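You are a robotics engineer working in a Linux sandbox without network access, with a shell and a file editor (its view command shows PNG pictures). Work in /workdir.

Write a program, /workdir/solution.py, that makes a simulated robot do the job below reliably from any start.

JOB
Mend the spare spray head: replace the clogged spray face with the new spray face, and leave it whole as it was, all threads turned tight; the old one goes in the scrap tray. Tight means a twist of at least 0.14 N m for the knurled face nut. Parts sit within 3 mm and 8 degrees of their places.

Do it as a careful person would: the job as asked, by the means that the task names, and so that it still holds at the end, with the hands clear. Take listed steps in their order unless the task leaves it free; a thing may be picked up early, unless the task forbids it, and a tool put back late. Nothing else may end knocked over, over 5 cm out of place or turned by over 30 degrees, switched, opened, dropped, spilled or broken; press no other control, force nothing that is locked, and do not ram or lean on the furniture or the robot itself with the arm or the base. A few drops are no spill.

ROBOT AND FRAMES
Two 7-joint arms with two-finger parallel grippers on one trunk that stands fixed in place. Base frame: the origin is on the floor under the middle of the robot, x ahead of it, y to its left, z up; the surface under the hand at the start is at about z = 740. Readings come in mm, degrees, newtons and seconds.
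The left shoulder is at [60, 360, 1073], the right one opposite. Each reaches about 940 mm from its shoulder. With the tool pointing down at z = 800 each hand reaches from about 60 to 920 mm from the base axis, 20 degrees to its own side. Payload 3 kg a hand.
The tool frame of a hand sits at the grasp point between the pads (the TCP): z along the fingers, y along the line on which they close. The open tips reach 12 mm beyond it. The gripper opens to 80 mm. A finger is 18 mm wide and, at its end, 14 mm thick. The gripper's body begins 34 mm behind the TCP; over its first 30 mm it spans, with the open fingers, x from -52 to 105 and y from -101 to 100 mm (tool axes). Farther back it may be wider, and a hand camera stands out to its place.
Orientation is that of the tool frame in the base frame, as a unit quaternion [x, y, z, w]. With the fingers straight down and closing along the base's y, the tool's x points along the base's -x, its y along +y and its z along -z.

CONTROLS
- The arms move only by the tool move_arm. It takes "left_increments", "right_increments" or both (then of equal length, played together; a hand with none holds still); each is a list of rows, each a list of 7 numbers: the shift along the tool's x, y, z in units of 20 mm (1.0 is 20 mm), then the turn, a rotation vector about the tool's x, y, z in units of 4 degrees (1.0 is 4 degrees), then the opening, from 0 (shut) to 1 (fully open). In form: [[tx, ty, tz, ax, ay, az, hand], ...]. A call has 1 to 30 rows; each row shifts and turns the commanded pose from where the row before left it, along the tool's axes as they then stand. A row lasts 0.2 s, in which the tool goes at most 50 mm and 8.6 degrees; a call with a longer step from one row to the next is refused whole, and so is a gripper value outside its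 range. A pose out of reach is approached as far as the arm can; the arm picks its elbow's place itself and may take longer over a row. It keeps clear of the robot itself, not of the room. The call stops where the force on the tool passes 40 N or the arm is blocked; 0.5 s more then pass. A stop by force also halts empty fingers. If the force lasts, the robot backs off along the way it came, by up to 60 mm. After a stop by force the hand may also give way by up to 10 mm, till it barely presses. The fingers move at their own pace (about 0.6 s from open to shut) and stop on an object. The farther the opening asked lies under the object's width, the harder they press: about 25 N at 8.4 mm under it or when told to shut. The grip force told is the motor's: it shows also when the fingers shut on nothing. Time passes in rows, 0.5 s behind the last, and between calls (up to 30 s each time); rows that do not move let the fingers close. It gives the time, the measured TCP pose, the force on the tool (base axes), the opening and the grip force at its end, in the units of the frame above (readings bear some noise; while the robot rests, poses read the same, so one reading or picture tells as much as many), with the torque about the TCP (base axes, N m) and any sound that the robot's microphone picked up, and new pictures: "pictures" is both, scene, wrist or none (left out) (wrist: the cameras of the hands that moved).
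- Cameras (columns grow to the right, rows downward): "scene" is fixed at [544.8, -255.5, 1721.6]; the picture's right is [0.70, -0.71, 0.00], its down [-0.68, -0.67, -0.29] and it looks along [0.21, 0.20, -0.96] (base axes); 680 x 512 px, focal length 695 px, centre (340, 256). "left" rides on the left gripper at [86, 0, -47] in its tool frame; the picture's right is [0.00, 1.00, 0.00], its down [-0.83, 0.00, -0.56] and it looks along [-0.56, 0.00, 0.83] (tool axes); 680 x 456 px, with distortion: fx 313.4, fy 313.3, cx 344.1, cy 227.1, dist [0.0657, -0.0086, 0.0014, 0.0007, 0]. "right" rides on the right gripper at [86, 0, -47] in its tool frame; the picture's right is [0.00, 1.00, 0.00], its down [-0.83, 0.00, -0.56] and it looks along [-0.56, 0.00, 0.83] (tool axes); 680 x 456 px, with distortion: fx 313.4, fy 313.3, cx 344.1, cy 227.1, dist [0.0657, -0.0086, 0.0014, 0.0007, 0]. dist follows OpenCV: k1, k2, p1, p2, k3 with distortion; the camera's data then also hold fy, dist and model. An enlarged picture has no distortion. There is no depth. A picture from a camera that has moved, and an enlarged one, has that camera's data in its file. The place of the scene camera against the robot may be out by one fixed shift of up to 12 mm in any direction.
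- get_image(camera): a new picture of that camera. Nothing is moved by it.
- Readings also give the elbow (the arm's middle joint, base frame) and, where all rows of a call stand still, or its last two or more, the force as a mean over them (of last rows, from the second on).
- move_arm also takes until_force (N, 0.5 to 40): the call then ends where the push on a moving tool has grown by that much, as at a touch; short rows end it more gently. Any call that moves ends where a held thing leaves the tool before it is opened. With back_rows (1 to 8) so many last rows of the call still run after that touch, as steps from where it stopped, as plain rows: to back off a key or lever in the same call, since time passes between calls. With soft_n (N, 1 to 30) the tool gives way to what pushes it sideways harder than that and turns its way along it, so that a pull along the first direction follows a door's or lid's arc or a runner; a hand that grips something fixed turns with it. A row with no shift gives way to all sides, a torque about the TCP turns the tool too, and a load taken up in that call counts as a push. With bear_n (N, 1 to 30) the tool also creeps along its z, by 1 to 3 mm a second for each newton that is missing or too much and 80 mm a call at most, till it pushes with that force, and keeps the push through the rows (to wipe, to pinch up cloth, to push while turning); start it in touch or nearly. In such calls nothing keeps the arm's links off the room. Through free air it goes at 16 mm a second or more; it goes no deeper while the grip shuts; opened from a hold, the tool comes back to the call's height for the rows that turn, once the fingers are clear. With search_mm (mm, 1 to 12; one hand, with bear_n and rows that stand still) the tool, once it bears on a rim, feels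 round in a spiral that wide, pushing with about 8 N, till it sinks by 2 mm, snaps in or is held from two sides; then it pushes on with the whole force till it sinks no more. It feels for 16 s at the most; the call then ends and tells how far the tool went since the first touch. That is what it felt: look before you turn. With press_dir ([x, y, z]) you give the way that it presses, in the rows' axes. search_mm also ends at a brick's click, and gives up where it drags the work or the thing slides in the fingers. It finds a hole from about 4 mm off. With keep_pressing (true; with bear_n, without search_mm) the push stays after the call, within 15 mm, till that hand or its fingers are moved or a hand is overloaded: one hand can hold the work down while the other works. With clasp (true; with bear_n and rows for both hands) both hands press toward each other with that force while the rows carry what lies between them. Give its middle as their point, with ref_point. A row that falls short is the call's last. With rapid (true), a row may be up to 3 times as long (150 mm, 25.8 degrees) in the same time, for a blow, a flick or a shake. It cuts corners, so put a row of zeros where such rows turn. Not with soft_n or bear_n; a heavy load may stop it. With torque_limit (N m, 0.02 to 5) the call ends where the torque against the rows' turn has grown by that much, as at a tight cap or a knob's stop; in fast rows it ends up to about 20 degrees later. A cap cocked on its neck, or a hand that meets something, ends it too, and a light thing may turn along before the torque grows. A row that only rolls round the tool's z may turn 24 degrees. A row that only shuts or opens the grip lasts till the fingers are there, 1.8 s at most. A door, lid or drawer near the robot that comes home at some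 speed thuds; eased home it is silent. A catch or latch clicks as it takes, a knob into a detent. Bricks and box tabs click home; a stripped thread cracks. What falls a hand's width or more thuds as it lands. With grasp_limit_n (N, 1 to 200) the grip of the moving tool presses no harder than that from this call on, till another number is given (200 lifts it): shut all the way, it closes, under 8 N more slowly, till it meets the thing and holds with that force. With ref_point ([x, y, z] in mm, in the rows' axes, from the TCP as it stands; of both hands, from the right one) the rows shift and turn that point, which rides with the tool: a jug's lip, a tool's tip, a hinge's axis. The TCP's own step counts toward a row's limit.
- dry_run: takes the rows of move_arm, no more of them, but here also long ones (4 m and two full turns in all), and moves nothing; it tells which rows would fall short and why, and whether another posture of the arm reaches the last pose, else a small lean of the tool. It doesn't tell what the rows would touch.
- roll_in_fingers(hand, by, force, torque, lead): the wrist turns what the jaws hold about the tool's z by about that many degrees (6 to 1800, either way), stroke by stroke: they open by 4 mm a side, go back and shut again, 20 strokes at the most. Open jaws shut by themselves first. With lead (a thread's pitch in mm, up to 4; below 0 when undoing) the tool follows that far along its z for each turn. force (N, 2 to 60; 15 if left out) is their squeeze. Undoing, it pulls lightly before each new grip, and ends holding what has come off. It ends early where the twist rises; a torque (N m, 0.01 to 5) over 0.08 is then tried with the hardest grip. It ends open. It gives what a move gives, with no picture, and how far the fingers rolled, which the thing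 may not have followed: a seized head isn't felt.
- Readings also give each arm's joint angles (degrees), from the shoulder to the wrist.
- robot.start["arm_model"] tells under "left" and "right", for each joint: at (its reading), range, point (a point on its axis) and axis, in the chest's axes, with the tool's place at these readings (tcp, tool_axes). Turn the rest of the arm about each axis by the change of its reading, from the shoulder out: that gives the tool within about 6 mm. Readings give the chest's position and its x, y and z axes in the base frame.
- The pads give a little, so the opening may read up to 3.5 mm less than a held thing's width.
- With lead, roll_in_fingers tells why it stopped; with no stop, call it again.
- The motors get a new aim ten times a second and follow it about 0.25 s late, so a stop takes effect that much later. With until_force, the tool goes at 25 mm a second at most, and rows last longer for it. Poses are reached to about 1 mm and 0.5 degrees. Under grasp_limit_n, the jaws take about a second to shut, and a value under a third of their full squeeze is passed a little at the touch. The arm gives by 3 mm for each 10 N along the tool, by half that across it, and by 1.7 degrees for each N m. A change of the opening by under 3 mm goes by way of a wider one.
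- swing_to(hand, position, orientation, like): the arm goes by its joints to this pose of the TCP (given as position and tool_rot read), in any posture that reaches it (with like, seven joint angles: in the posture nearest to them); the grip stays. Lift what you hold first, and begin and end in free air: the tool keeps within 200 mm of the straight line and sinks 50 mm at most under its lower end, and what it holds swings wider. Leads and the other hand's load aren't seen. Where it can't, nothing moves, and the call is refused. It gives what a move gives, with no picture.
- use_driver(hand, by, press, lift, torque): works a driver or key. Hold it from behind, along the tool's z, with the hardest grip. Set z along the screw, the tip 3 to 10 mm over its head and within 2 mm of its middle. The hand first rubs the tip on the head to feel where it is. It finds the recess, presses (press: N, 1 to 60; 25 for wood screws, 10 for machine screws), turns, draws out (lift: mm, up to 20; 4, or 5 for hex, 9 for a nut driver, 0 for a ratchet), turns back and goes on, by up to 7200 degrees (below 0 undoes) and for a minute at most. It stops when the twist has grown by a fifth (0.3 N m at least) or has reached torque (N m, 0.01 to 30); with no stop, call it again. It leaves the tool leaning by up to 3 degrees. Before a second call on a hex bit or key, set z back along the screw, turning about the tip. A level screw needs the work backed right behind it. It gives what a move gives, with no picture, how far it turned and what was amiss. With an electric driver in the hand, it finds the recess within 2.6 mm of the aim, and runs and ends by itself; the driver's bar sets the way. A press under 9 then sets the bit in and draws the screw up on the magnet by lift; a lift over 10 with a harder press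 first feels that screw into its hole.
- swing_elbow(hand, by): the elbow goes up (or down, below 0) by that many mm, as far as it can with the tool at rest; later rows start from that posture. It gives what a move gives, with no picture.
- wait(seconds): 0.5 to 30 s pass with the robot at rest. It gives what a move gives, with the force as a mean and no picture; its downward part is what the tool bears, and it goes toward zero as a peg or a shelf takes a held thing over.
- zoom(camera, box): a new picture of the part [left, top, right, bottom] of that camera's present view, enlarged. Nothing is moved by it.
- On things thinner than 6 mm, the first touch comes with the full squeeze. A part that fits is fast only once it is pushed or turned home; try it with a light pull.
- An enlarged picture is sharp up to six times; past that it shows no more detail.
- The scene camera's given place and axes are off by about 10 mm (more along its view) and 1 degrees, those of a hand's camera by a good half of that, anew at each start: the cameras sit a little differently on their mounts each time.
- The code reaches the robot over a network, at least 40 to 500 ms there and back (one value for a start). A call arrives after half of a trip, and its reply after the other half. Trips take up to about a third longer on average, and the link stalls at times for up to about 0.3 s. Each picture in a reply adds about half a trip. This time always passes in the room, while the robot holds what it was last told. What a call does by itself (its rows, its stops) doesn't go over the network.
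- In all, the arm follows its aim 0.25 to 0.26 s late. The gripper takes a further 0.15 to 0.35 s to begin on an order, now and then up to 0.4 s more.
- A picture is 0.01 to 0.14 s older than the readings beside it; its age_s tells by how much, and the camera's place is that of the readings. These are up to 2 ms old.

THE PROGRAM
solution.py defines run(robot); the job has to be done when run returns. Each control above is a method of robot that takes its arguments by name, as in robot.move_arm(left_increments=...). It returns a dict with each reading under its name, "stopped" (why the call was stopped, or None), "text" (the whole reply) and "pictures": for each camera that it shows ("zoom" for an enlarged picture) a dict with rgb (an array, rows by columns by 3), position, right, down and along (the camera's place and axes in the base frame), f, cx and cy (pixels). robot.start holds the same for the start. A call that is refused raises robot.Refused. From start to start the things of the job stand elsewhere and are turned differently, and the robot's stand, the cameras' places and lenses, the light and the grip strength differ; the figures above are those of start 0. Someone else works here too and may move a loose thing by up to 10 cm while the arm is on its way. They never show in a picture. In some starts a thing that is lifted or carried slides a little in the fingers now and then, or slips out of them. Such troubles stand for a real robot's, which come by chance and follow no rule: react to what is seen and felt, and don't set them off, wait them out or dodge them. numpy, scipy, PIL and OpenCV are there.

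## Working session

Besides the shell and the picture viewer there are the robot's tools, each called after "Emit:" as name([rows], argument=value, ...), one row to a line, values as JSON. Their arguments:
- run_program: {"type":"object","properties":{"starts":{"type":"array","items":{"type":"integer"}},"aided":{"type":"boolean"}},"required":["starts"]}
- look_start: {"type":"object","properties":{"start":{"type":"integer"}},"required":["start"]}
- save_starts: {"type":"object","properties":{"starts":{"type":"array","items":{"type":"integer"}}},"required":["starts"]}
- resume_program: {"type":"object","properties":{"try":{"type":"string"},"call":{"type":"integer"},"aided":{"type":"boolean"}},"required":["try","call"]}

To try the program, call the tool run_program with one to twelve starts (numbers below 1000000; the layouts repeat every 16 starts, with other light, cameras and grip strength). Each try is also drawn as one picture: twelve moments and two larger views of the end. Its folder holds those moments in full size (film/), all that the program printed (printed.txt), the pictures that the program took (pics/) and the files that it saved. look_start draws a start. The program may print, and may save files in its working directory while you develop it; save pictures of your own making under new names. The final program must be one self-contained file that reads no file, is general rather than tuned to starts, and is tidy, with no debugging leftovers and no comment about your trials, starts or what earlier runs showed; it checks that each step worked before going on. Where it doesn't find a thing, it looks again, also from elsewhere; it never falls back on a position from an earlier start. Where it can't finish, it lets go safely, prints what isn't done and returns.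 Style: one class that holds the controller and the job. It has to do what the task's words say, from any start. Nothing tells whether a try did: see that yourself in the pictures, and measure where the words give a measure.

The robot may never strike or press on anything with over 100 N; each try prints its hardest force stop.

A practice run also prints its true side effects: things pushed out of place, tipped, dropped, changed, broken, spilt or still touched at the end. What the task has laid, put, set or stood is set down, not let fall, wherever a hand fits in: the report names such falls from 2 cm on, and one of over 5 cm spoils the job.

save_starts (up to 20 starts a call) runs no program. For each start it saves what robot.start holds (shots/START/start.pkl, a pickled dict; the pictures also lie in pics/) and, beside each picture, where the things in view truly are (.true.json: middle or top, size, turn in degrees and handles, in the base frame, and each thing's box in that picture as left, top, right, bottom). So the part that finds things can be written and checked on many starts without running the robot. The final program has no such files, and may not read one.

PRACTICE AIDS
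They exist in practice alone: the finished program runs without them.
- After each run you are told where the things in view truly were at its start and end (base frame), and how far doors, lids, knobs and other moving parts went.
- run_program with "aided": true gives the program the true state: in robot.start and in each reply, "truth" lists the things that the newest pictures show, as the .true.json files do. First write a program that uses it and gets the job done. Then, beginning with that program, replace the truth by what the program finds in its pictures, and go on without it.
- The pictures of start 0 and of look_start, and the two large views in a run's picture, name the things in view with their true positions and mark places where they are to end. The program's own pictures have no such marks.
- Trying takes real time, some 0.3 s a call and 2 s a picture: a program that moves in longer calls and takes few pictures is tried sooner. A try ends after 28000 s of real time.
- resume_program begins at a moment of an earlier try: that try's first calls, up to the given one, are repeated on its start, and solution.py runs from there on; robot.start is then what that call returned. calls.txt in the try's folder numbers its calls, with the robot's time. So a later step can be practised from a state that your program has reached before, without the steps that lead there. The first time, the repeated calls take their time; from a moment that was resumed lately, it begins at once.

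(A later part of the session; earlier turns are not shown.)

View /workdir/runs/029_start12011/film.png

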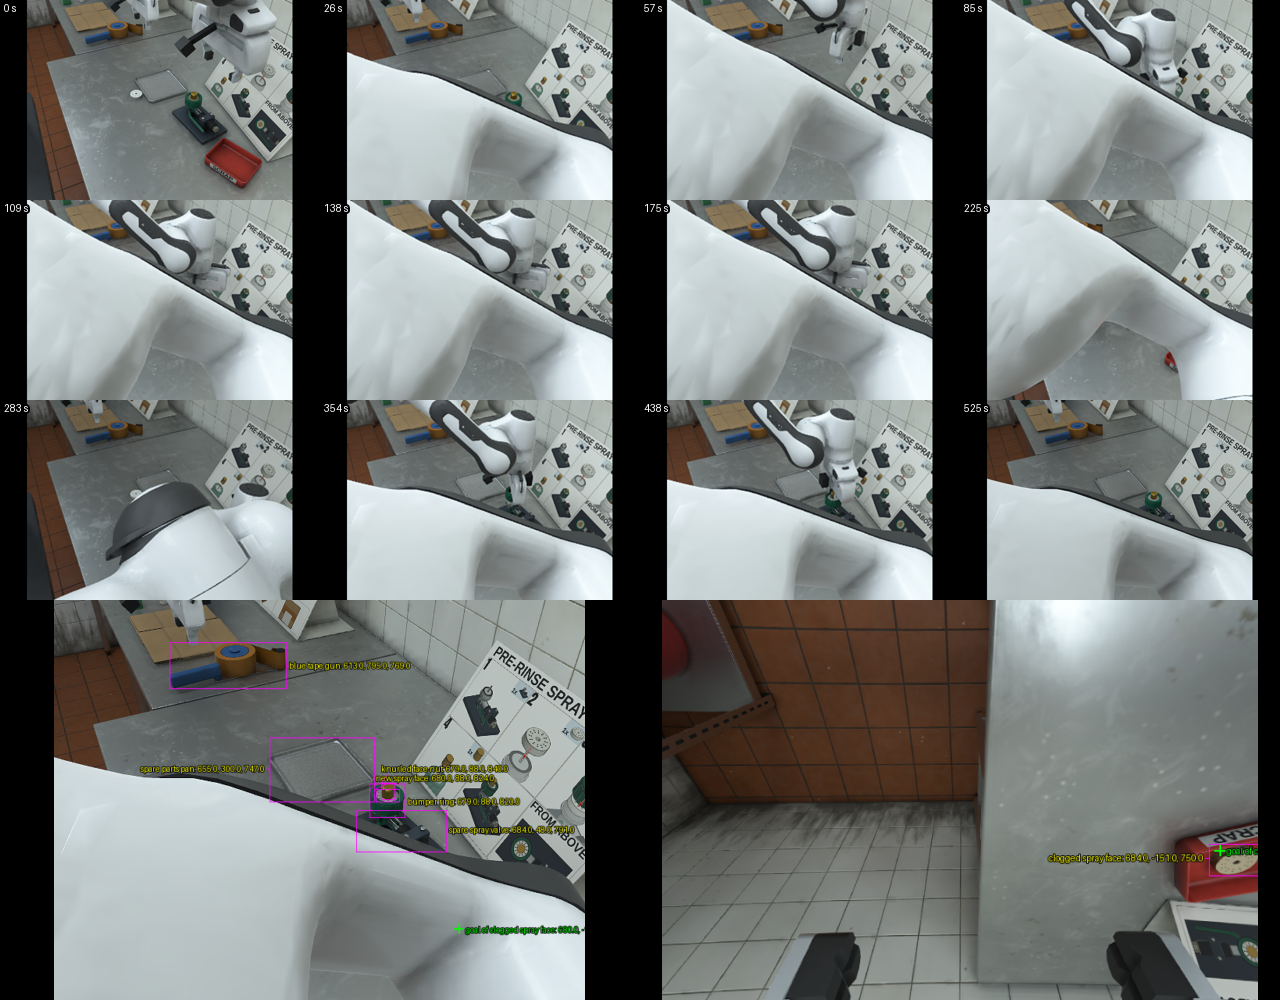

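```bash
cd /workdir; ls runs/029_start12011; wc -l runs/029_start12011/calls.txt; cut -c1-220 runs/029_start12011/calls.txt | head -150
```

```text
calls.txt
film
film.png
pics
printed.txt
solution.py
257 runs/029_start12011/calls.txt
1 2.4 s move_arm
2 2.7 s get_image
3 6.4 s move_arm
4 8.3 s move_arm
5 8.6 s get_image
6 14.6 s move_arm
7 19.4 s move_arm
8 19.8 s zoom
9 20.4 s zoom
10 25.6 s move_arm
11 31.1 s move_arm
12 31.4 s zoom
13 34.6 s move_arm
14 34.9 s zoom
15 38.5 s move_arm
16 38.8 s zoom
17 41.8 s move_arm
18 42.1 s zoom
19 48.5 s move_arm
20 53.0 s move_arm
21 53.3 s zoom
22 56.5 s move_arm
23 56.8 s zoom
24 60.0 s move_arm
25 60.3 s zoom
26 63.1 s move_arm
27 63.4 s zoom
28 69.9 s move_arm
29 70.3 s zoom
30 72.0 s move_arm
31 73.8 s move_arm
32 74.9 s move_arm
33 77.0 s move_arm
34 79.8 s move_arm
35 81.7 s move_arm
36 84.8 s move_arm
37 85.8 s move_arm
38 87.2 s move_arm
39 90.1 s move_arm
40 91.5 s move_arm
41 94.4 s move_arm
42 95.4 s move_arm
43 96.9 s move_arm
44 99.7 s move_arm
45 101.2 s move_arm
46 104.5 s move_arm
47 105.9 s move_arm
48 108.8 s move_arm
49 110.2 s move_arm
50 113.2 s move_arm
51 114.3 s move_arm
52 115.8 s move_arm
53 118.7 s move_arm
54 120.5 s move_arm
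55 123.6 s move_arm
56 124.6 s move_arm
57 126.1 s move_arm
58 129.0 s move_arm
59 130.8 s move_arm
60 133.9 s move_arm
61 135.4 s move_arm
62 138.3 s move_arm
63 140.1 s move_arm
64 141.4 s move_arm
65 142.8 s move_arm
66 145.7 s move_arm
67 147.2 s move_arm
68 150.0 s move_arm
69 151.9 s move_arm
70 153.1 s move_arm
71 154.6 s move_arm
72 157.4 s move_arm
73 158.9 s move_arm
74 161.7 s move_arm
75 163.6 s move_arm
76 164.8 s move_arm
77 166.3 s move_arm
78 169.1 s move_arm
79 170.6 s move_arm
80 173.4 s move_arm
81 175.3 s move_arm
82 176.6 s move_arm
83 179.9 s move_arm
84 180.9 s move_arm
85 182.2 s move_arm
86 186.8 s move_arm
87 191.9 s move_arm
88 192.3 s zoom
89 196.6 s move_arm
90 196.9 s zoom
91 206.1 s move_arm
92 210.8 s move_arm
93 211.1 s zoom
94 213.1 s move_arm
95 215.4 s move_arm
96 217.5 s move_arm
97 219.4 s move_arm
98 221.2 s move_arm
99 224.3 s move_arm
100 226.6 s move_arm
101 229.1 s move_arm
102 230.6 s move_arm
103 232.0 s move_arm
104 234.9 s move_arm
105 235.2 s zoom
106 237.2 s move_arm
107 238.9 s move_arm
108 239.9 s move_arm
109 241.0 s move_arm
110 242.9 s move_arm
111 244.8 s move_arm
112 246.4 s move_arm
113 249.7 s move_arm
114 251.8 s move_arm
115 254.2 s move_arm
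116 255.7 s move_arm
117 257.1 s move_arm
118 262.7 s move_arm
119 267.5 s move_arm
120 267.8 s zoom
121 269.7 s move_arm
122 271.4 s move_arm
123 273.3 s move_arm
124 274.6 s move_arm
125 277.7 s move_arm
126 279.7 s move_arm
127 282.4 s move_arm
128 283.7 s move_arm
129 285.1 s move_arm
130 286.8 s move_arm
131 287.2 s get_image
132 288.5 s zoom
133 293.3 s move_arm
134 296.7 s swing_to
135 299.8 s move_arm
136 300.1 s zoom
137 302.0 s move_arm
138 303.6 s move_arm
139 304.7 s move_arm
140 307.1 s move_arm
141 308.3 s move_arm
142 311.4 s move_arm
143 311.7 s zoom
144 312.3 s zoom
145 314.3 s move_arm
146 315.3 s move_arm
147 317.7 s move_arm
148 324.0 s move_arm
149 326.4 s move_arm
150 328.3 s move_arm
```

```bash
cd /workdir; sed -n 1,520p solution.py
```

```text
"""Mend the spare spray head.

The nut and the bumper ring come off and are parked on the table, the clogged face goes in the scrap
tray, the new face goes on the stud, the ring is pushed home and the nut is turned tight.
Lengths are in mm and angles in degrees, in the base frame unless the tool frame is named.
"""
from contextlib import suppress
from itertools import product
from types import SimpleNamespace as Record

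import cv2
import numpy as np
from numpy.linalg import norm
from scipy.optimize import least_squares
from scipy.spatial.transform import Rotation

UP = np.array([0.0, 0.0, 1.0])
DOWN = Rotation.from_quat([0, 1, 0, 0])
HANDS = ("left", "right")
SIDE = {"left": 1, "right": -1}
OTHER = {"left": "right", "right": "left"}

# The robot.
TABLE_Z = 740.0
SHOULDER = np.array([60.0, 360.0, 1073.0])
WRIST_REACH, WRIST_BACK, WRIST_ASIDE = 708.0, 207.0, 88.0
WRIST_MIDDLE, WRIST_SPAN = -45.0, 150.0
CAMERA_AT = np.array([86.0, 0.0, -47.0])
CAMERA_AXES = np.array([[0, 1, 0], [-0.827, 0, -0.562], [-0.562, 0, 0.827]]).T
FINGER_TIP = 12.4
GRIPPER_BODY = np.array(list(product(np.linspace(-52, 105, 9), np.linspace(-101, 101, 11), (-34, -95))))
REST = np.array([470.0, 520.0, 1000.0])
VANTAGES = np.array([[500.0, 170.0, 1120.0], [600.0, 280.0, 1080.0], [440.0, 60.0, 1060.0]])
EASY_REACH = 785.0
TRIES = 12

# The work. Heights on the head count from the top of a seated spray face.
FACE_TOP_Z = TABLE_Z + 90
STUD_TOP, GASKET = 12.0, -12.0
PITCH, THREAD, STROKE = 1.0, 6.0, 240.0
SNUG, TIGHT, FIRM, SQUEEZE = 0.1, 0.18, 0.27, 34
HEAD_ON_PLATE = 40.0
PLATE, TRAY, PAN, LEAFLET_WIDTH = (180, 110), (140, 110), (170, 170), 420
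HOLES = np.array([[r * np.cos(a), r * np.sin(a), 0]
                  for r in (13.5, 17.5) for a in np.radians(np.arange(0, 360, 30))])

# The map of the table top: its middle, its cells to a side, and their width.
MAP_MIDDLE, MAP_CELLS, MAP_STEP = np.array([700.0, 0.0]), 600, 2.0
MAP = MAP_MIDDLE + MAP_STEP * (np.moveaxis(np.indices((MAP_CELLS, MAP_CELLS)), 0, 2) - MAP_CELLS // 2)


class SprayHeadRepair:
    """The controller and the job. A step that fails for good raises RuntimeError."""

    def __init__(self, robot):
        self.robot = robot
        self.state = robot.start
        self.lens = dict(robot.start["pictures"])
        self.grey = {hand: np.median(self.lens[hand]["rgb"].reshape(-1, 3), axis=0) for hand in HANDS}
        self.mount = {hand: np.zeros(6) for hand in HANDS}
        self.hand = self.main = "left"
        self.opening = {hand: 80.0 for hand in HANDS}
        self.loads = {hand: None for hand in HANDS}
        self.heard, self.blocked, self.doubted, self.head_lost = "", [], None, True
        self.head = self.plate = self.tray = self.pan = self.leaflet = self.rough = None
        self.nut = self.new_part("knurled face nut", "brass", 10.5, 8.5,
                                 [(-10.5, 10.8), (5, 10.9), (9.1, 11), (10.5, 9.8)])
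        self.ring = self.new_part("bumper ring", "green", -10, 1.5,
                                  [(-14, 29.7), (10, 30), (12.5, 29.7), (14, 28.6)])
        self.old = self.new_part("clogged spray face", "tan", -6, 7.5, [(-6, 24), (6, 24)])
        self.new = self.new_part("new spray face", "white", -6, 7.5, [(-6, 24), (6, 24)])
        self.parts = [self.nut, self.ring, self.old, self.new]
        self.new.on_head = False

    @staticmethod
    def new_part(name, tint, seat, grip, profile):
        """A round part. seat: its middle's height on the head; grip: the TCP's height over its middle;
        profile: (height, radius) pairs from its middle; axis: where its top points; sure: whether that is known."""
        profile = np.array(profile, float)
        return Record(name=name, tint=tint, seat=seat, grip=grip, profile=profile, is_face=tint in ("tan", "white"),
                      half=profile[-1, 0], radius=round(profile[:, 1].max()), on_head=True, at=None, axis=UP, sure=True)

    # ------------------------------------------------------------------ geometry

    @staticmethod
    def heading(angle):
        return np.array([np.cos(np.radians(angle)), np.sin(np.radians(angle)), 0.0])

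    @staticmethod
    def spin(angle):
        return Rotation.from_euler("z", angle, degrees=True)

    @staticmethod
    def angle_between(a, b):
        return np.degrees(np.arctan2(norm(np.cross(a, b)), np.dot(a, b)))

    def turn_onto(self, a, b):
        """The least rotation that takes direction a to direction b."""
        axis = np.cross(a, b)
        axis = axis / norm(axis) if norm(axis) > 1e-9 else np.array([1.0, 0.0, 0.0])
        return Rotation.from_rotvec(axis * self.angle_between(a, b), degrees=True)

    def circles(self, profile, at, axis, count=48):
        """Points on the circles of a profile that is set at a place along an axis."""
        a = np.linspace(0, 2 * np.pi, count, endpoint=False)
        local = np.concatenate([np.c_[r * np.cos(a), r * np.sin(a), np.full(count, z)] for z, r in profile])
        return at + self.turn_onto(UP, axis).apply(local)


    # ------------------------------------------------------------------ pictures

    def as_view(self, picture, hand):
        """A picture without distortion, balanced so that the table is grey, with its camera's given pose."""
        rgb = picture["rgb"]
        if "dist" in picture:
            matrix = np.array([[picture["f"], 0, picture["cx"]], [0, picture["f"], picture["cy"]], [0, 0, 1]])
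            maps = cv2.initUndistortRectifyMap(matrix, np.array(picture["dist"]), None, matrix, rgb.shape[1::-1],
                                               cv2.CV_32FC1)
            rgb = cv2.remap(rgb, *maps, cv2.INTER_LINEAR, borderMode=cv2.BORDER_REPLICATE)
        axes = np.array([picture["right"], picture["down"], picture["along"]]).T
        return Record(rgb=(rgb * (140 / self.grey[hand])).astype(np.float32), hand=hand, f=picture["f"],
                      open=self.opening[hand] > 70,
                      origin=np.array(picture["position"]), axes=Rotation.from_matrix(axes).as_matrix(),
                      middle=np.array([picture["cx"], picture["cy"]]))

    def camera(self, view):
        """The camera's place and axes, corrected for the way it sits on its mount."""
        mount = self.mount[view.hand]
        return (view.origin + view.axes @ mount[:3],
                view.axes @ Rotation.from_rotvec(mount[3:], degrees=True).as_matrix())

    def project(self, view, points):
        origin, axes = self.camera(view)
        local = (points - origin) @ axes
        return view.middle + view.f * local[..., :2] / np.maximum(local[..., 2:], 1)

    def on_level(self, view, pixels, z):
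        """Where the rays through these pixels meet the level plane at height z."""
        origin, axes = self.camera(view)
        rays = np.c_[(pixels - view.middle) / view.f, np.ones(len(pixels))] @ axes.T
        return origin + rays * ((z - origin[2]) / rays[:, 2])[:, None]

    def scale(self, view, point):
        """Pixels to the mm at a point."""
        origin, axes = self.camera(view)
        return view.f / max((point - origin) @ axes[:, 2], 30)

    @staticmethod
    def sample(image, pixels):
        return cv2.remap(image, pixels.astype(np.float32), None, cv2.INTER_LINEAR, borderMode=cv2.BORDER_REPLICATE)

    def top_view(self, view, image, z, middle=MAP_MIDDLE, cells=MAP_CELLS, step=MAP_STEP):
        """The image laid on the level plane at z (rows along x, columns along y), and where it is seen."""
        line = (np.arange(cells) - cells // 2) * step
        x, y = np.meshgrid(middle[0] + line, middle[1] + line, indexing="ij")
        pixels = self.project(view, np.dstack([x, y, np.full_like(x, z)]))
        seen = np.all((pixels > 2) & (pixels < np.array(image.shape[1::-1]) - 3), axis=2)
        across, down = np.moveaxis(pixels - view.middle, 2, 0) / view.f
        seen &= (down < 0.27) | (abs(across) < 0.28) if view.open else down < 0.1
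        image = cv2.GaussianBlur(image, (0, 0), 0.4 * max(1, step * self.scale(view, np.r_[middle[:2], z])))
        return self.sample(image, pixels), seen

    @staticmethod
    def tint(view, name):
        """How much each pixel shows a colour; from 0.5 on it counts as that colour."""
        r, g, b = cv2.split(cv2.GaussianBlur(view.rgb, (0, 0), 0.8))
        warm = (r - b) / (r + b + 25)
        warm -= np.clip(np.median(warm[::4, ::4]), -0.05, 0.05)
        amount = {
            "green": lambda: np.minimum((g - r) / (g + r + 20) / 0.3, (g - b) / (g + b + 20) * 12 + 0.5),
            "brass": lambda: warm / 0.2 * (g > 0.6 * r) * (g < 1.15 * r),
            "red": lambda: (r - g) / (r + g + 25) * 4 - 0.8,
            "tan": lambda: warm / 0.16 * (warm < 0.3) * (g > 0.7 * r),
            "white": lambda: np.log((r + g + b + 15) / 435) / 1.2 + 0.3,
            "dark": lambda: (125 - (r + g + b) / 3) / 70 * (r < 1.5 * g),
        }[name]()
        return np.clip(amount, 0, 1).astype(np.float32)

    @staticmethod
    def brightness(view):
        return np.log(view.rgb.mean(axis=2) + 10)

    @staticmethod
    def kernel(shape, reach, yaw=0.0, step=MAP_STEP):
        """A filter from shape(u, v), with u along the yaw and v across it."""
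        line = np.arange(-int(reach / step), int(reach / step) + 1) * step
        x, y = np.meshgrid(line, line, indexing="ij")
        c, s = np.cos(np.radians(yaw)), np.sin(np.radians(yaw))
        return shape(c * x + s * y, c * y - s * x).astype(np.float32)

    @staticmethod
    def mean_under(image, kernel):
        return cv2.filter2D(image, -1, kernel / kernel.sum(), borderType=cv2.BORDER_CONSTANT)

    # ------------------------------------------------------------------ finding things roughly

    def merged(self, views, feature, z):
        """The least of a feature over the views that see each place of the map."""
        flats = [self.top_view(view, feature(view), z) for view in views]
        least = np.min([np.where(seen, flat, 2) for flat, seen in flats], axis=0)
        return least * (least < 2)

    def before_leaflet(self):
        """The part of the map on the robot's side of the leaflet's lower edge."""
        if self.leaflet is None:
            return np.ones((MAP_CELLS, MAP_CELLS), bool)
        offset = MAP - self.leaflet.at[:2]
        behind, aside = offset @ self.heading(self.leaflet.yaw)[:2], offset @ self.heading(self.leaflet.yaw + 90)[:2]
        return (behind < -4) | (abs(aside) > LEAFLET_WIDTH / 2 + 30 + behind)

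    @staticmethod
    def best_turned(image, yaws, rate):
        """Turns the map by each yaw, so that its rows run along it, and gives the best place by rate(map)."""
        best = None
        for yaw in yaws:
            turn = cv2.getRotationMatrix2D((MAP_CELLS // 2,) * 2, float(yaw), 1)
            score = rate(cv2.warpAffine(image, turn, image.shape[:2], flags=cv2.INTER_LINEAR | cv2.WARP_INVERSE_MAP))
            _, most, _, cell = cv2.minMaxLoc(score)
            if best is None or most > best.score:
                column, row = turn @ (*cell, 1)
                best = Record(score=most, yaw=yaw, at=np.r_[MAP[0, 0] + MAP_STEP * np.array([row, column]), TABLE_Z])
        return best

    def best_rectangle(self, image, size, inner, outer, least):
        """The rectangle whose inner band has most of a feature and whose outer band has least; or None.
        A band is a range of distances from the outline, below 0 inside it."""
        def band_mean(turned, band):
            boxes = [[int((side + 2 * grow) / MAP_STEP) | 1 for side in size[::-1]] for grow in band]
            low, high = (cv2.boxFilter(turned, -1, box, normalize=False, borderType=cv2.BORDER_CONSTANT)
                         for box in boxes)
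            return (high - low) / float(np.prod(boxes[1]) - np.prod(boxes[0]))

        best = self.best_turned((image * self.before_leaflet()).astype(np.float32),
                                range(0, 90 if size[0] == size[1] else 180, 3),
                                lambda turned: band_mean(turned, inner) - band_mean(turned, outer))
        return best if best.score > least else None

    def find_tray(self, views):
        red = self.merged(views, lambda view: self.tint(view, "red"), TABLE_Z + 20)
        return self.best_rectangle(red, TRAY, (-40, 0), (4, 20), 0.5)

    def find_plate(self, views):
        """The valve's dark plate, within the arms' reach."""
        def dark(view):
            return np.maximum(self.tint(view, "dark"), self.tint(view, "green"))
        in_reach = norm(abs(MAP) - SHOULDER[:2], axis=2) < EASY_REACH + 130
        return self.best_rectangle(self.merged(views, dark, TABLE_Z + 10) * in_reach, PLATE, (-16, 0), (0, 16), 0.3)

    def edges(self, view, z):
        """Sharp changes of brightness on the map."""
        flat, seen = self.top_view(view, self.brightness(view), z)
        slope = np.hypot(cv2.Sobel(flat, -1, 1, 0), cv2.Sobel(flat, -1, 0, 1)) / 8
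        return np.minimum(slope / 0.06, 1), seen

    def find_pan(self, views):
        found = [self.best_rectangle(np.multiply(*self.edges(view, TABLE_Z + 12)), PAN, (-6, 2), (-40, -20), 0.45)
                 for view in views]
        return max(filter(None, found), key=lambda pan: pan.score, default=None)

    def unlike_table(self, views):
        """Where the map is dark or coloured in every view."""
        def unlike(view):
            rgb = cv2.GaussianBlur(view.rgb, (0, 0), 1)
            return ((np.ptp(rgb, axis=2) > 0.22 * rgb.max(axis=2)) | (rgb.mean(axis=2) < 85)).astype(np.float32)
        return self.merged(views, unlike, TABLE_Z) > 0.5

    def find_leaflet(self, views, plate):
        """The leaflet's lower edge: the nearest long step from table to paper beyond the valve's plate.
        Its yaw points behind it."""
        def rate(turned):
            step = cv2.blur(turned, (int(LEAFLET_WIDTH / MAP_STEP), 1), borderType=cv2.BORDER_CONSTANT)
            return np.where(step > 0.5, step + 3 - MAP[..., 0] / 800, 0).astype(np.float32)

        unlike = cv2.dilate(self.unlike_table(views).astype(np.uint8), np.ones((11, 1), np.uint8))
        after_table, steps = (np.roll(unlike, 10, axis=0) == 0) & (MAP[..., 0] > plate.at[0]), []
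        for view in views:
            flat, seen = self.top_view(view, self.brightness(view), TABLE_Z)
            paper = cv2.dilate(flat, np.ones((9, 1), np.uint8))
            step = np.minimum(np.roll(flat, -2, axis=0) - np.roll(flat, 2, axis=0),
                              np.roll(paper, -5, axis=0) - np.roll(paper, 7, axis=0))
            steps.append(np.clip(step / 0.15, 0, 1) * (seen & np.roll(seen, 8, axis=0) & after_table))
        best = self.best_turned(np.max(steps, axis=0), np.arange(-36, 37, 1.5), rate)
        return best if best.score > 0 else None

    def find_rough(self, views):
        """Where the map is not known to be plain table."""
        smooth = np.any([seen & (cv2.blur(edges, (5, 5)) < 0.6)
                         for edges, seen in (self.edges(view, TABLE_Z) for view in views)], axis=0)
        rough = ~smooth | self.unlike_table(views) | ~self.before_leaflet()
        return cv2.morphologyEx(rough.astype(np.uint8), cv2.MORPH_OPEN, np.ones((5, 5), np.uint8)) > 0

    def likely_places(self, part, views, count=4):
        """Places on the table where something has the part's colour and size, the likeliest first."""
        z = TABLE_Z + part.half * (1 + part.is_face)
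        radius = np.hypot(part.radius, part.half / 2)
        distance = self.kernel(np.hypot, radius + 12)
        around = self.kernel(lambda u, v: np.arctan2(u, v), radius + 12)
        score = np.full((MAP_CELLS, MAP_CELLS), -1, np.float32)
        for view in views:
            flat, seen = self.top_view(view, self.tint(view, part.tint), z)
            contrasts = []
            for middle in np.arange(0, 2 * np.pi, np.pi / 3):
                sector = np.cos(around - middle) > 0.85
                inside = sector & (distance > 0.35 * radius) & (distance < radius - 2)
                outside = sector & (distance > radius + 2) & (distance < radius + 12)
                contrasts.append(self.mean_under(flat, inside.astype(np.float32))
                                 - self.mean_under(flat, outside.astype(np.float32)))
            score = np.maximum(score, np.sort(contrasts, axis=0)[:3].mean(axis=0) * seen)
        score[~self.before_leaflet()] = -1
        places = []
        while len(places) < count and score.max() > 0.03:
            place = MAP[np.unravel_index(score.argmax(), score.shape)]
            places.append(np.r_[place, TABLE_Z + part.half])
            score[norm(MAP - place, axis=2) < 45] = -1
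        return places

    # ------------------------------------------------------------------ measuring things finely

    def dark_dots(self, view, near, width=2.0):
        """The middles of the dark dots that would be about that wide at a place."""
        scale = self.scale(view, near) * width / 2
        grey = cv2.GaussianBlur(view.rgb.mean(axis=2), (0, 0), 0.2 * scale)
        size = int(3.6 * scale) | 1
        filled = cv2.morphologyEx(grey, cv2.MORPH_CLOSE, cv2.getStructuringElement(cv2.MORPH_ELLIPSE, (size, size)))
        depth = (filled - grey) / (filled + 10)
        deepest = cv2.dilate(depth, np.ones((size // 2 | 1,) * 2, np.uint8))
        dark = depth > np.maximum(0.07, deepest / 2)
        _, _, stats, middles = cv2.connectedComponentsWithStats(dark.astype(np.uint8))
        area, box = stats[:, 4] / scale ** 2, stats[:, 2:4] / scale
        return middles[(area > 0.8) & (area < 6) & (box.max(axis=1) < 3.4) & (area > 0.5 * box.prod(axis=1))]

    @staticmethod
    def hole_places(pose):
        return pose[:3] + Rotation.from_rotvec(pose[3:]).apply(HOLES)

    def read_holes(self, view, near):
        """The pose of a face's top from its holes, which stand in pairs on twelve spokes; or None."""
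        dots = self.dark_dots(view, near)
        flat = self.on_level(view, dots, near[2])
        gaps = norm(flat[:, None] - flat, axis=2)
        inner, outer = np.nonzero((gaps > 2.3) & (gaps < 5.8))
        hubs = flat[inner] - 3.4 * (flat[outer] - flat[inner])
        scale, found = self.scale(view, near), []
        free = np.ones(len(hubs), bool)
        while free.sum() >= 4 and len(found) < 3:
            close = (norm(hubs[:, None] - hubs, axis=2) < 2.5) & free & free[:, None]
            pairs = close[close.sum(axis=1).argmax()]
            if pairs.sum() < 4:
                break
            free &= ~pairs
            hub = hubs[pairs].mean(axis=0)
            spokes = np.arctan2(*(flat[outer[pairs]] - hub)[:, 1::-1].T)
            phase = np.angle(np.exp(12j * spokes).sum()) / 12
            index = np.round((spokes - phase) / np.radians(30)).astype(int) % 12
            index, pixels = np.r_[index, index + 12], dots[np.r_[inner[pairs], outer[pairs]]]
            origin, size = self.camera(view)[0], np.median(norm(flat[outer[pairs]] - hub, axis=1)) / norm(HOLES[-1])
            pose = np.r_[origin + (hub - origin) / size, 0, 0, phase]
            for blur in (0.4, 0.15):
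                pose = least_squares(lambda x: (self.project(view, self.hole_places(x)[index]) - pixels).ravel(),
                                     pose, loss="cauchy", f_scale=blur * scale, x_scale="jac").x
                misses = norm(self.project(view, self.hole_places(pose))[:, None] - dots, axis=2) / scale
                index = np.nonzero(misses.min(axis=1) < 0.35)[0]
                pixels = dots[misses.argmin(axis=1)[index]]
                if len(index) < 10:
                    break
            else:
                found.append(Record(at=pose[:3], axis=Rotation.from_rotvec(pose[3:]).apply(UP), pose=pose,
                                    index=index, pixels=pixels, view=view))
                found[-1].tint = self.face_tint(found[-1])
        return min(found, key=lambda face: norm(face.at - near), default=None)

    def grey_at(self, view, points):
        return self.sample(view.rgb.mean(axis=2), self.project(view, points)[None])[0]

    def face_tint(self, face):
        """A new face has black holes in white; a clogged one has pale holes in tan."""
        holes = self.hole_places(face.pose)[face.index]
        between = face.at + Rotation.from_rotvec(face.axis * np.radians(15)).apply(holes - face.at)
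        contrast = np.median(self.grey_at(face.view, holes) / (self.grey_at(face.view, between) + 1))
        return "white" if contrast < 0.45 else "tan"

    def read_gasket(self, view, near):
        """The bare head's place from its black gasket, as the top of a seated face; or None."""
        step, cells = 0.25, 320
        flat, _ = self.top_view(view, view.rgb.mean(axis=2), near[2] + GASKET, near, cells, step)
        radius = self.kernel(np.hypot, 24, step=step)
        gasket = (radius > 17.6) & (radius < 22.4)
        beside = (radius > 15.5) & (radius < 23.8) & ~gasket
        weights = (gasket / gasket.sum() - beside / beside.sum()).astype(np.float32)
        score = cv2.filter2D(np.clip((115 - flat) / 45, 0, 1), -1, weights, borderType=cv2.BORDER_CONSTANT)
        cell = np.array(np.unravel_index(score.argmax(), score.shape))
        return near + np.r_[(cell - cells // 2) * step, 0] if score.max() > 0.45 else None

    def outline(self, view, part, at, axis):
        """The corners of a part's outline in a view. Of the new face, only the upper rim stands out."""
        profile = part.profile[-1:] * [np.sign(axis[2]), 1] if part is self.new else part.profile
        return cv2.convexHull(self.project(view, self.circles(profile, at, axis)).astype(np.float32))[:, 0]

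    def plain_rim(self, view, near):
        """Points on the rim of the new face's plain side: the first sharp step on each ray from its bore."""
        scale, best, least = self.scale(view, near), None, 0.5
        bright = cv2.GaussianBlur(self.brightness(view), (0, 0), 0.25 * scale)
        radii, angles = np.arange(8, 40, 0.25), np.radians(np.arange(0, 360, 4))
        rays = np.c_[np.cos(angles), np.sin(angles)]
        for bore in self.dark_dots(view, near, 6.5):
            line = self.sample(bright, bore + scale * radii[:, None] * rays[:, None])
            steps = abs(line[:, 4:] - line[:, :-4])
            peaks = (steps > 0.05) & (steps >= cv2.dilate(steps, np.ones((1, 7), np.uint8)))
            reach = np.where(peaks.any(axis=1), radii[2 + peaks.argmax(axis=1)], np.inf)
            good = (reach > 11) & (reach < 38)
            rough = np.mean(~good | (abs(np.where(good, reach, 0) - np.roll(reach, 1)) > 1))
            if rough < least:
                best, least = bore + scale * reach[good, None] * rays[good], rough
        return best

    def border(self, view, part, near, within=None):
        """Points on the border of the patch of the part's colour that lies nearest to a place; or None."""
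        if part is self.new:
            return self.plain_rim(view, near)
        scale = self.scale(view, near)
        mask = (self.tint(view, part.tint) > 0.5).astype(np.uint8)
        if part is self.old:
            mask = cv2.morphologyEx(mask, cv2.MORPH_CLOSE, np.ones((int(5 * scale) | 1,) * 2, np.uint8))
        if within is not None:
            corners = np.round(self.outline(view, part, near, part.axis)).astype(np.int32)
            outside = cv2.fillConvexPoly(np.ones_like(mask), corners, 0)
            mask &= cv2.distanceTransform(outside, cv2.DIST_L2, 3) < within * scale
        mask = cv2.morphologyEx(mask, cv2.MORPH_OPEN, np.ones((int(1.5 * scale) | 1,) * 2, np.uint8))
        patches = [patch[:, 0] for patch in cv2.findContours(mask, cv2.RETR_EXTERNAL, cv2.CHAIN_APPROX_NONE)[0]
                   if cv2.contourArea(patch) > 1.5 * part.radius * part.half * scale ** 2]
        if not patches:
            return None
        patch = min(patches, key=lambda patch: norm(patch.mean(axis=0) - self.project(view, near)))
        corners = cv2.convexHull(patch)[:, 0]
        corners = np.r_[corners, corners[:1]]
        way = np.r_[0, np.cumsum(norm(np.diff(corners, axis=0), axis=1))]
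        points = np.column_stack([np.interp(np.linspace(0, way[-1], 140), way, line) for line in corners.T])
        points = points[np.all((points > 8) & (points < np.array(mask.shape[::-1]) - 9), axis=1)
                        & (norm(points[:, None] - patch, axis=2).min(axis=1) < 2.5 * scale)]
        return points if len(points) > 40 else None

    def outline_misses(self, view, border, part, at, axis):
        """How far, in mm, each point of a border lies outside the part's outline."""
        corners = self.outline(view, part, at, axis).astype(float)
        sides = np.roll(corners, -1, axis=0) - corners
        normals = sides[:, ::-1] * [1, -1] / norm(sides, axis=1)[:, None]
        return ((border @ normals.T - (corners * normals).sum(axis=1)).max(axis=1) + 0.5) / self.scale(view, at)

    def fit_outline(self, part, borders, at, axis, freedom, frame=DOWN):
        """The pose whose outline fits the (view, border) pairs, from a guess.
        freedom: how far the guess may be off along the frame's axes, and about them.
        The unknowns are shifted by 100 so that the solver's relative steps are of an even size."""
        def pose(x):
            return at + frame.apply(x[:3]), Rotation.from_rotvec(frame.apply(x[3:6]), degrees=True).apply(axis)

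        def misses(x):
            return np.concatenate([self.outline_misses(*seen, part, *pose(x)) for seen in borders]) - x[6]

        def residuals(x, blur):
            miss = misses(x - 100) / blur
            return np.r_[np.sign(miss) * np.sqrt(np.log1p(miss ** 2)), 3 * (x - 100) / np.r_[freedom, 0.1]]

        x = np.zeros(7)
        for blur in (2.0, 0.25):
            x = least_squares(residuals, x + 100, args=(blur,), diff_step=5e-4, max_nfev=25).x - 100
        (place, direction), left = pose(x), abs(misses(x))
        return Record(at=place, axis=direction, fit=np.mean(left < 0.6), miss=np.mean(np.minimum(left, 1)))

    def crossing(self, borders):
        """The point nearest to the rays through the middles of the (view, border) pairs."""
        across, sums = np.zeros((3, 3)), np.zeros(3)
        for view, border in borders:
            origin = self.camera(view)[0]
            ray = self.on_level(view, border.mean(axis=0)[None], TABLE_Z)[0] - origin
            aside = np.eye(3) - np.outer(ray, ray) / (ray @ ray)
            across, sums = across + aside, sums + aside @ origin
        return np.linalg.solve(across, sums)

    def top_is_up(self, view, part):
        """Whether a ring or a nut that lies flat shows its top, which is smooth where its underside is open."""
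        inner, outer = (np.log(10 + self.grey_at(view, self.circles([(part.half, radius)], part.at, UP)))
                        for radius in ((22.6, 26.5) if part is self.ring else (2, 6.5)))
        return np.median(outer - inner) < 0.2

    # ------------------------------------------------------------------ reach and room

    @staticmethod
    def from_shoulder(hand, point):
        return point - SHOULDER * [1, SIDE[hand], 1]

    def bearing(self, hand, point):
        x, y, _ = self.from_shoulder(hand, point)
        return np.degrees(np.arctan2(y, x))

    def attitude(self, point, wrist, lean=0.0):
        """The tool's orientation at a point, by the last joint's angle and the lean of its tip outward."""
        bearing = self.bearing(self.hand, point)
        return (Rotation.from_rotvec(self.heading(bearing - 90) * lean, degrees=True)
                * self.spin(bearing + SIDE[self.hand] * wrist) * DOWN)

    def lean_and_yaw(self, turn):
        lean = self.turn_onto(-UP, turn.apply(UP))
        return lean.as_rotvec(degrees=True), (lean.inv() * turn * DOWN.inv()).as_rotvec(degrees=True)[2]

    def wrist_angle(self, hand, position, turn):
        """About where the last joint stands at a pose."""
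        angle = SIDE[hand] * (self.lean_and_yaw(turn)[1] - self.bearing(hand, position))
        return (angle - WRIST_MIDDLE + 180) % 360 - 180 + WRIST_MIDDLE

    def wrist_place(self, hand, position, turn):
        along = turn.apply(UP)
        outward = np.cross(np.cross(along, self.from_shoulder(hand, position - WRIST_BACK * along)), along)
        return position - WRIST_BACK * along - WRIST_ASIDE * outward / norm(outward)

    def reaches(self, hand, position, turn):
        stretch = norm(self.from_shoulder(hand, self.wrist_place(hand, position, turn)))
        span = WRIST_SPAN - 0.6 * self.angle_between(turn.apply(UP), -UP)
        return 250 < stretch < WRIST_REACH and abs(self.wrist_angle(hand, position, turn) - WRIST_MIDDLE) < span

    def body_points(self, hand, position, turn):
```

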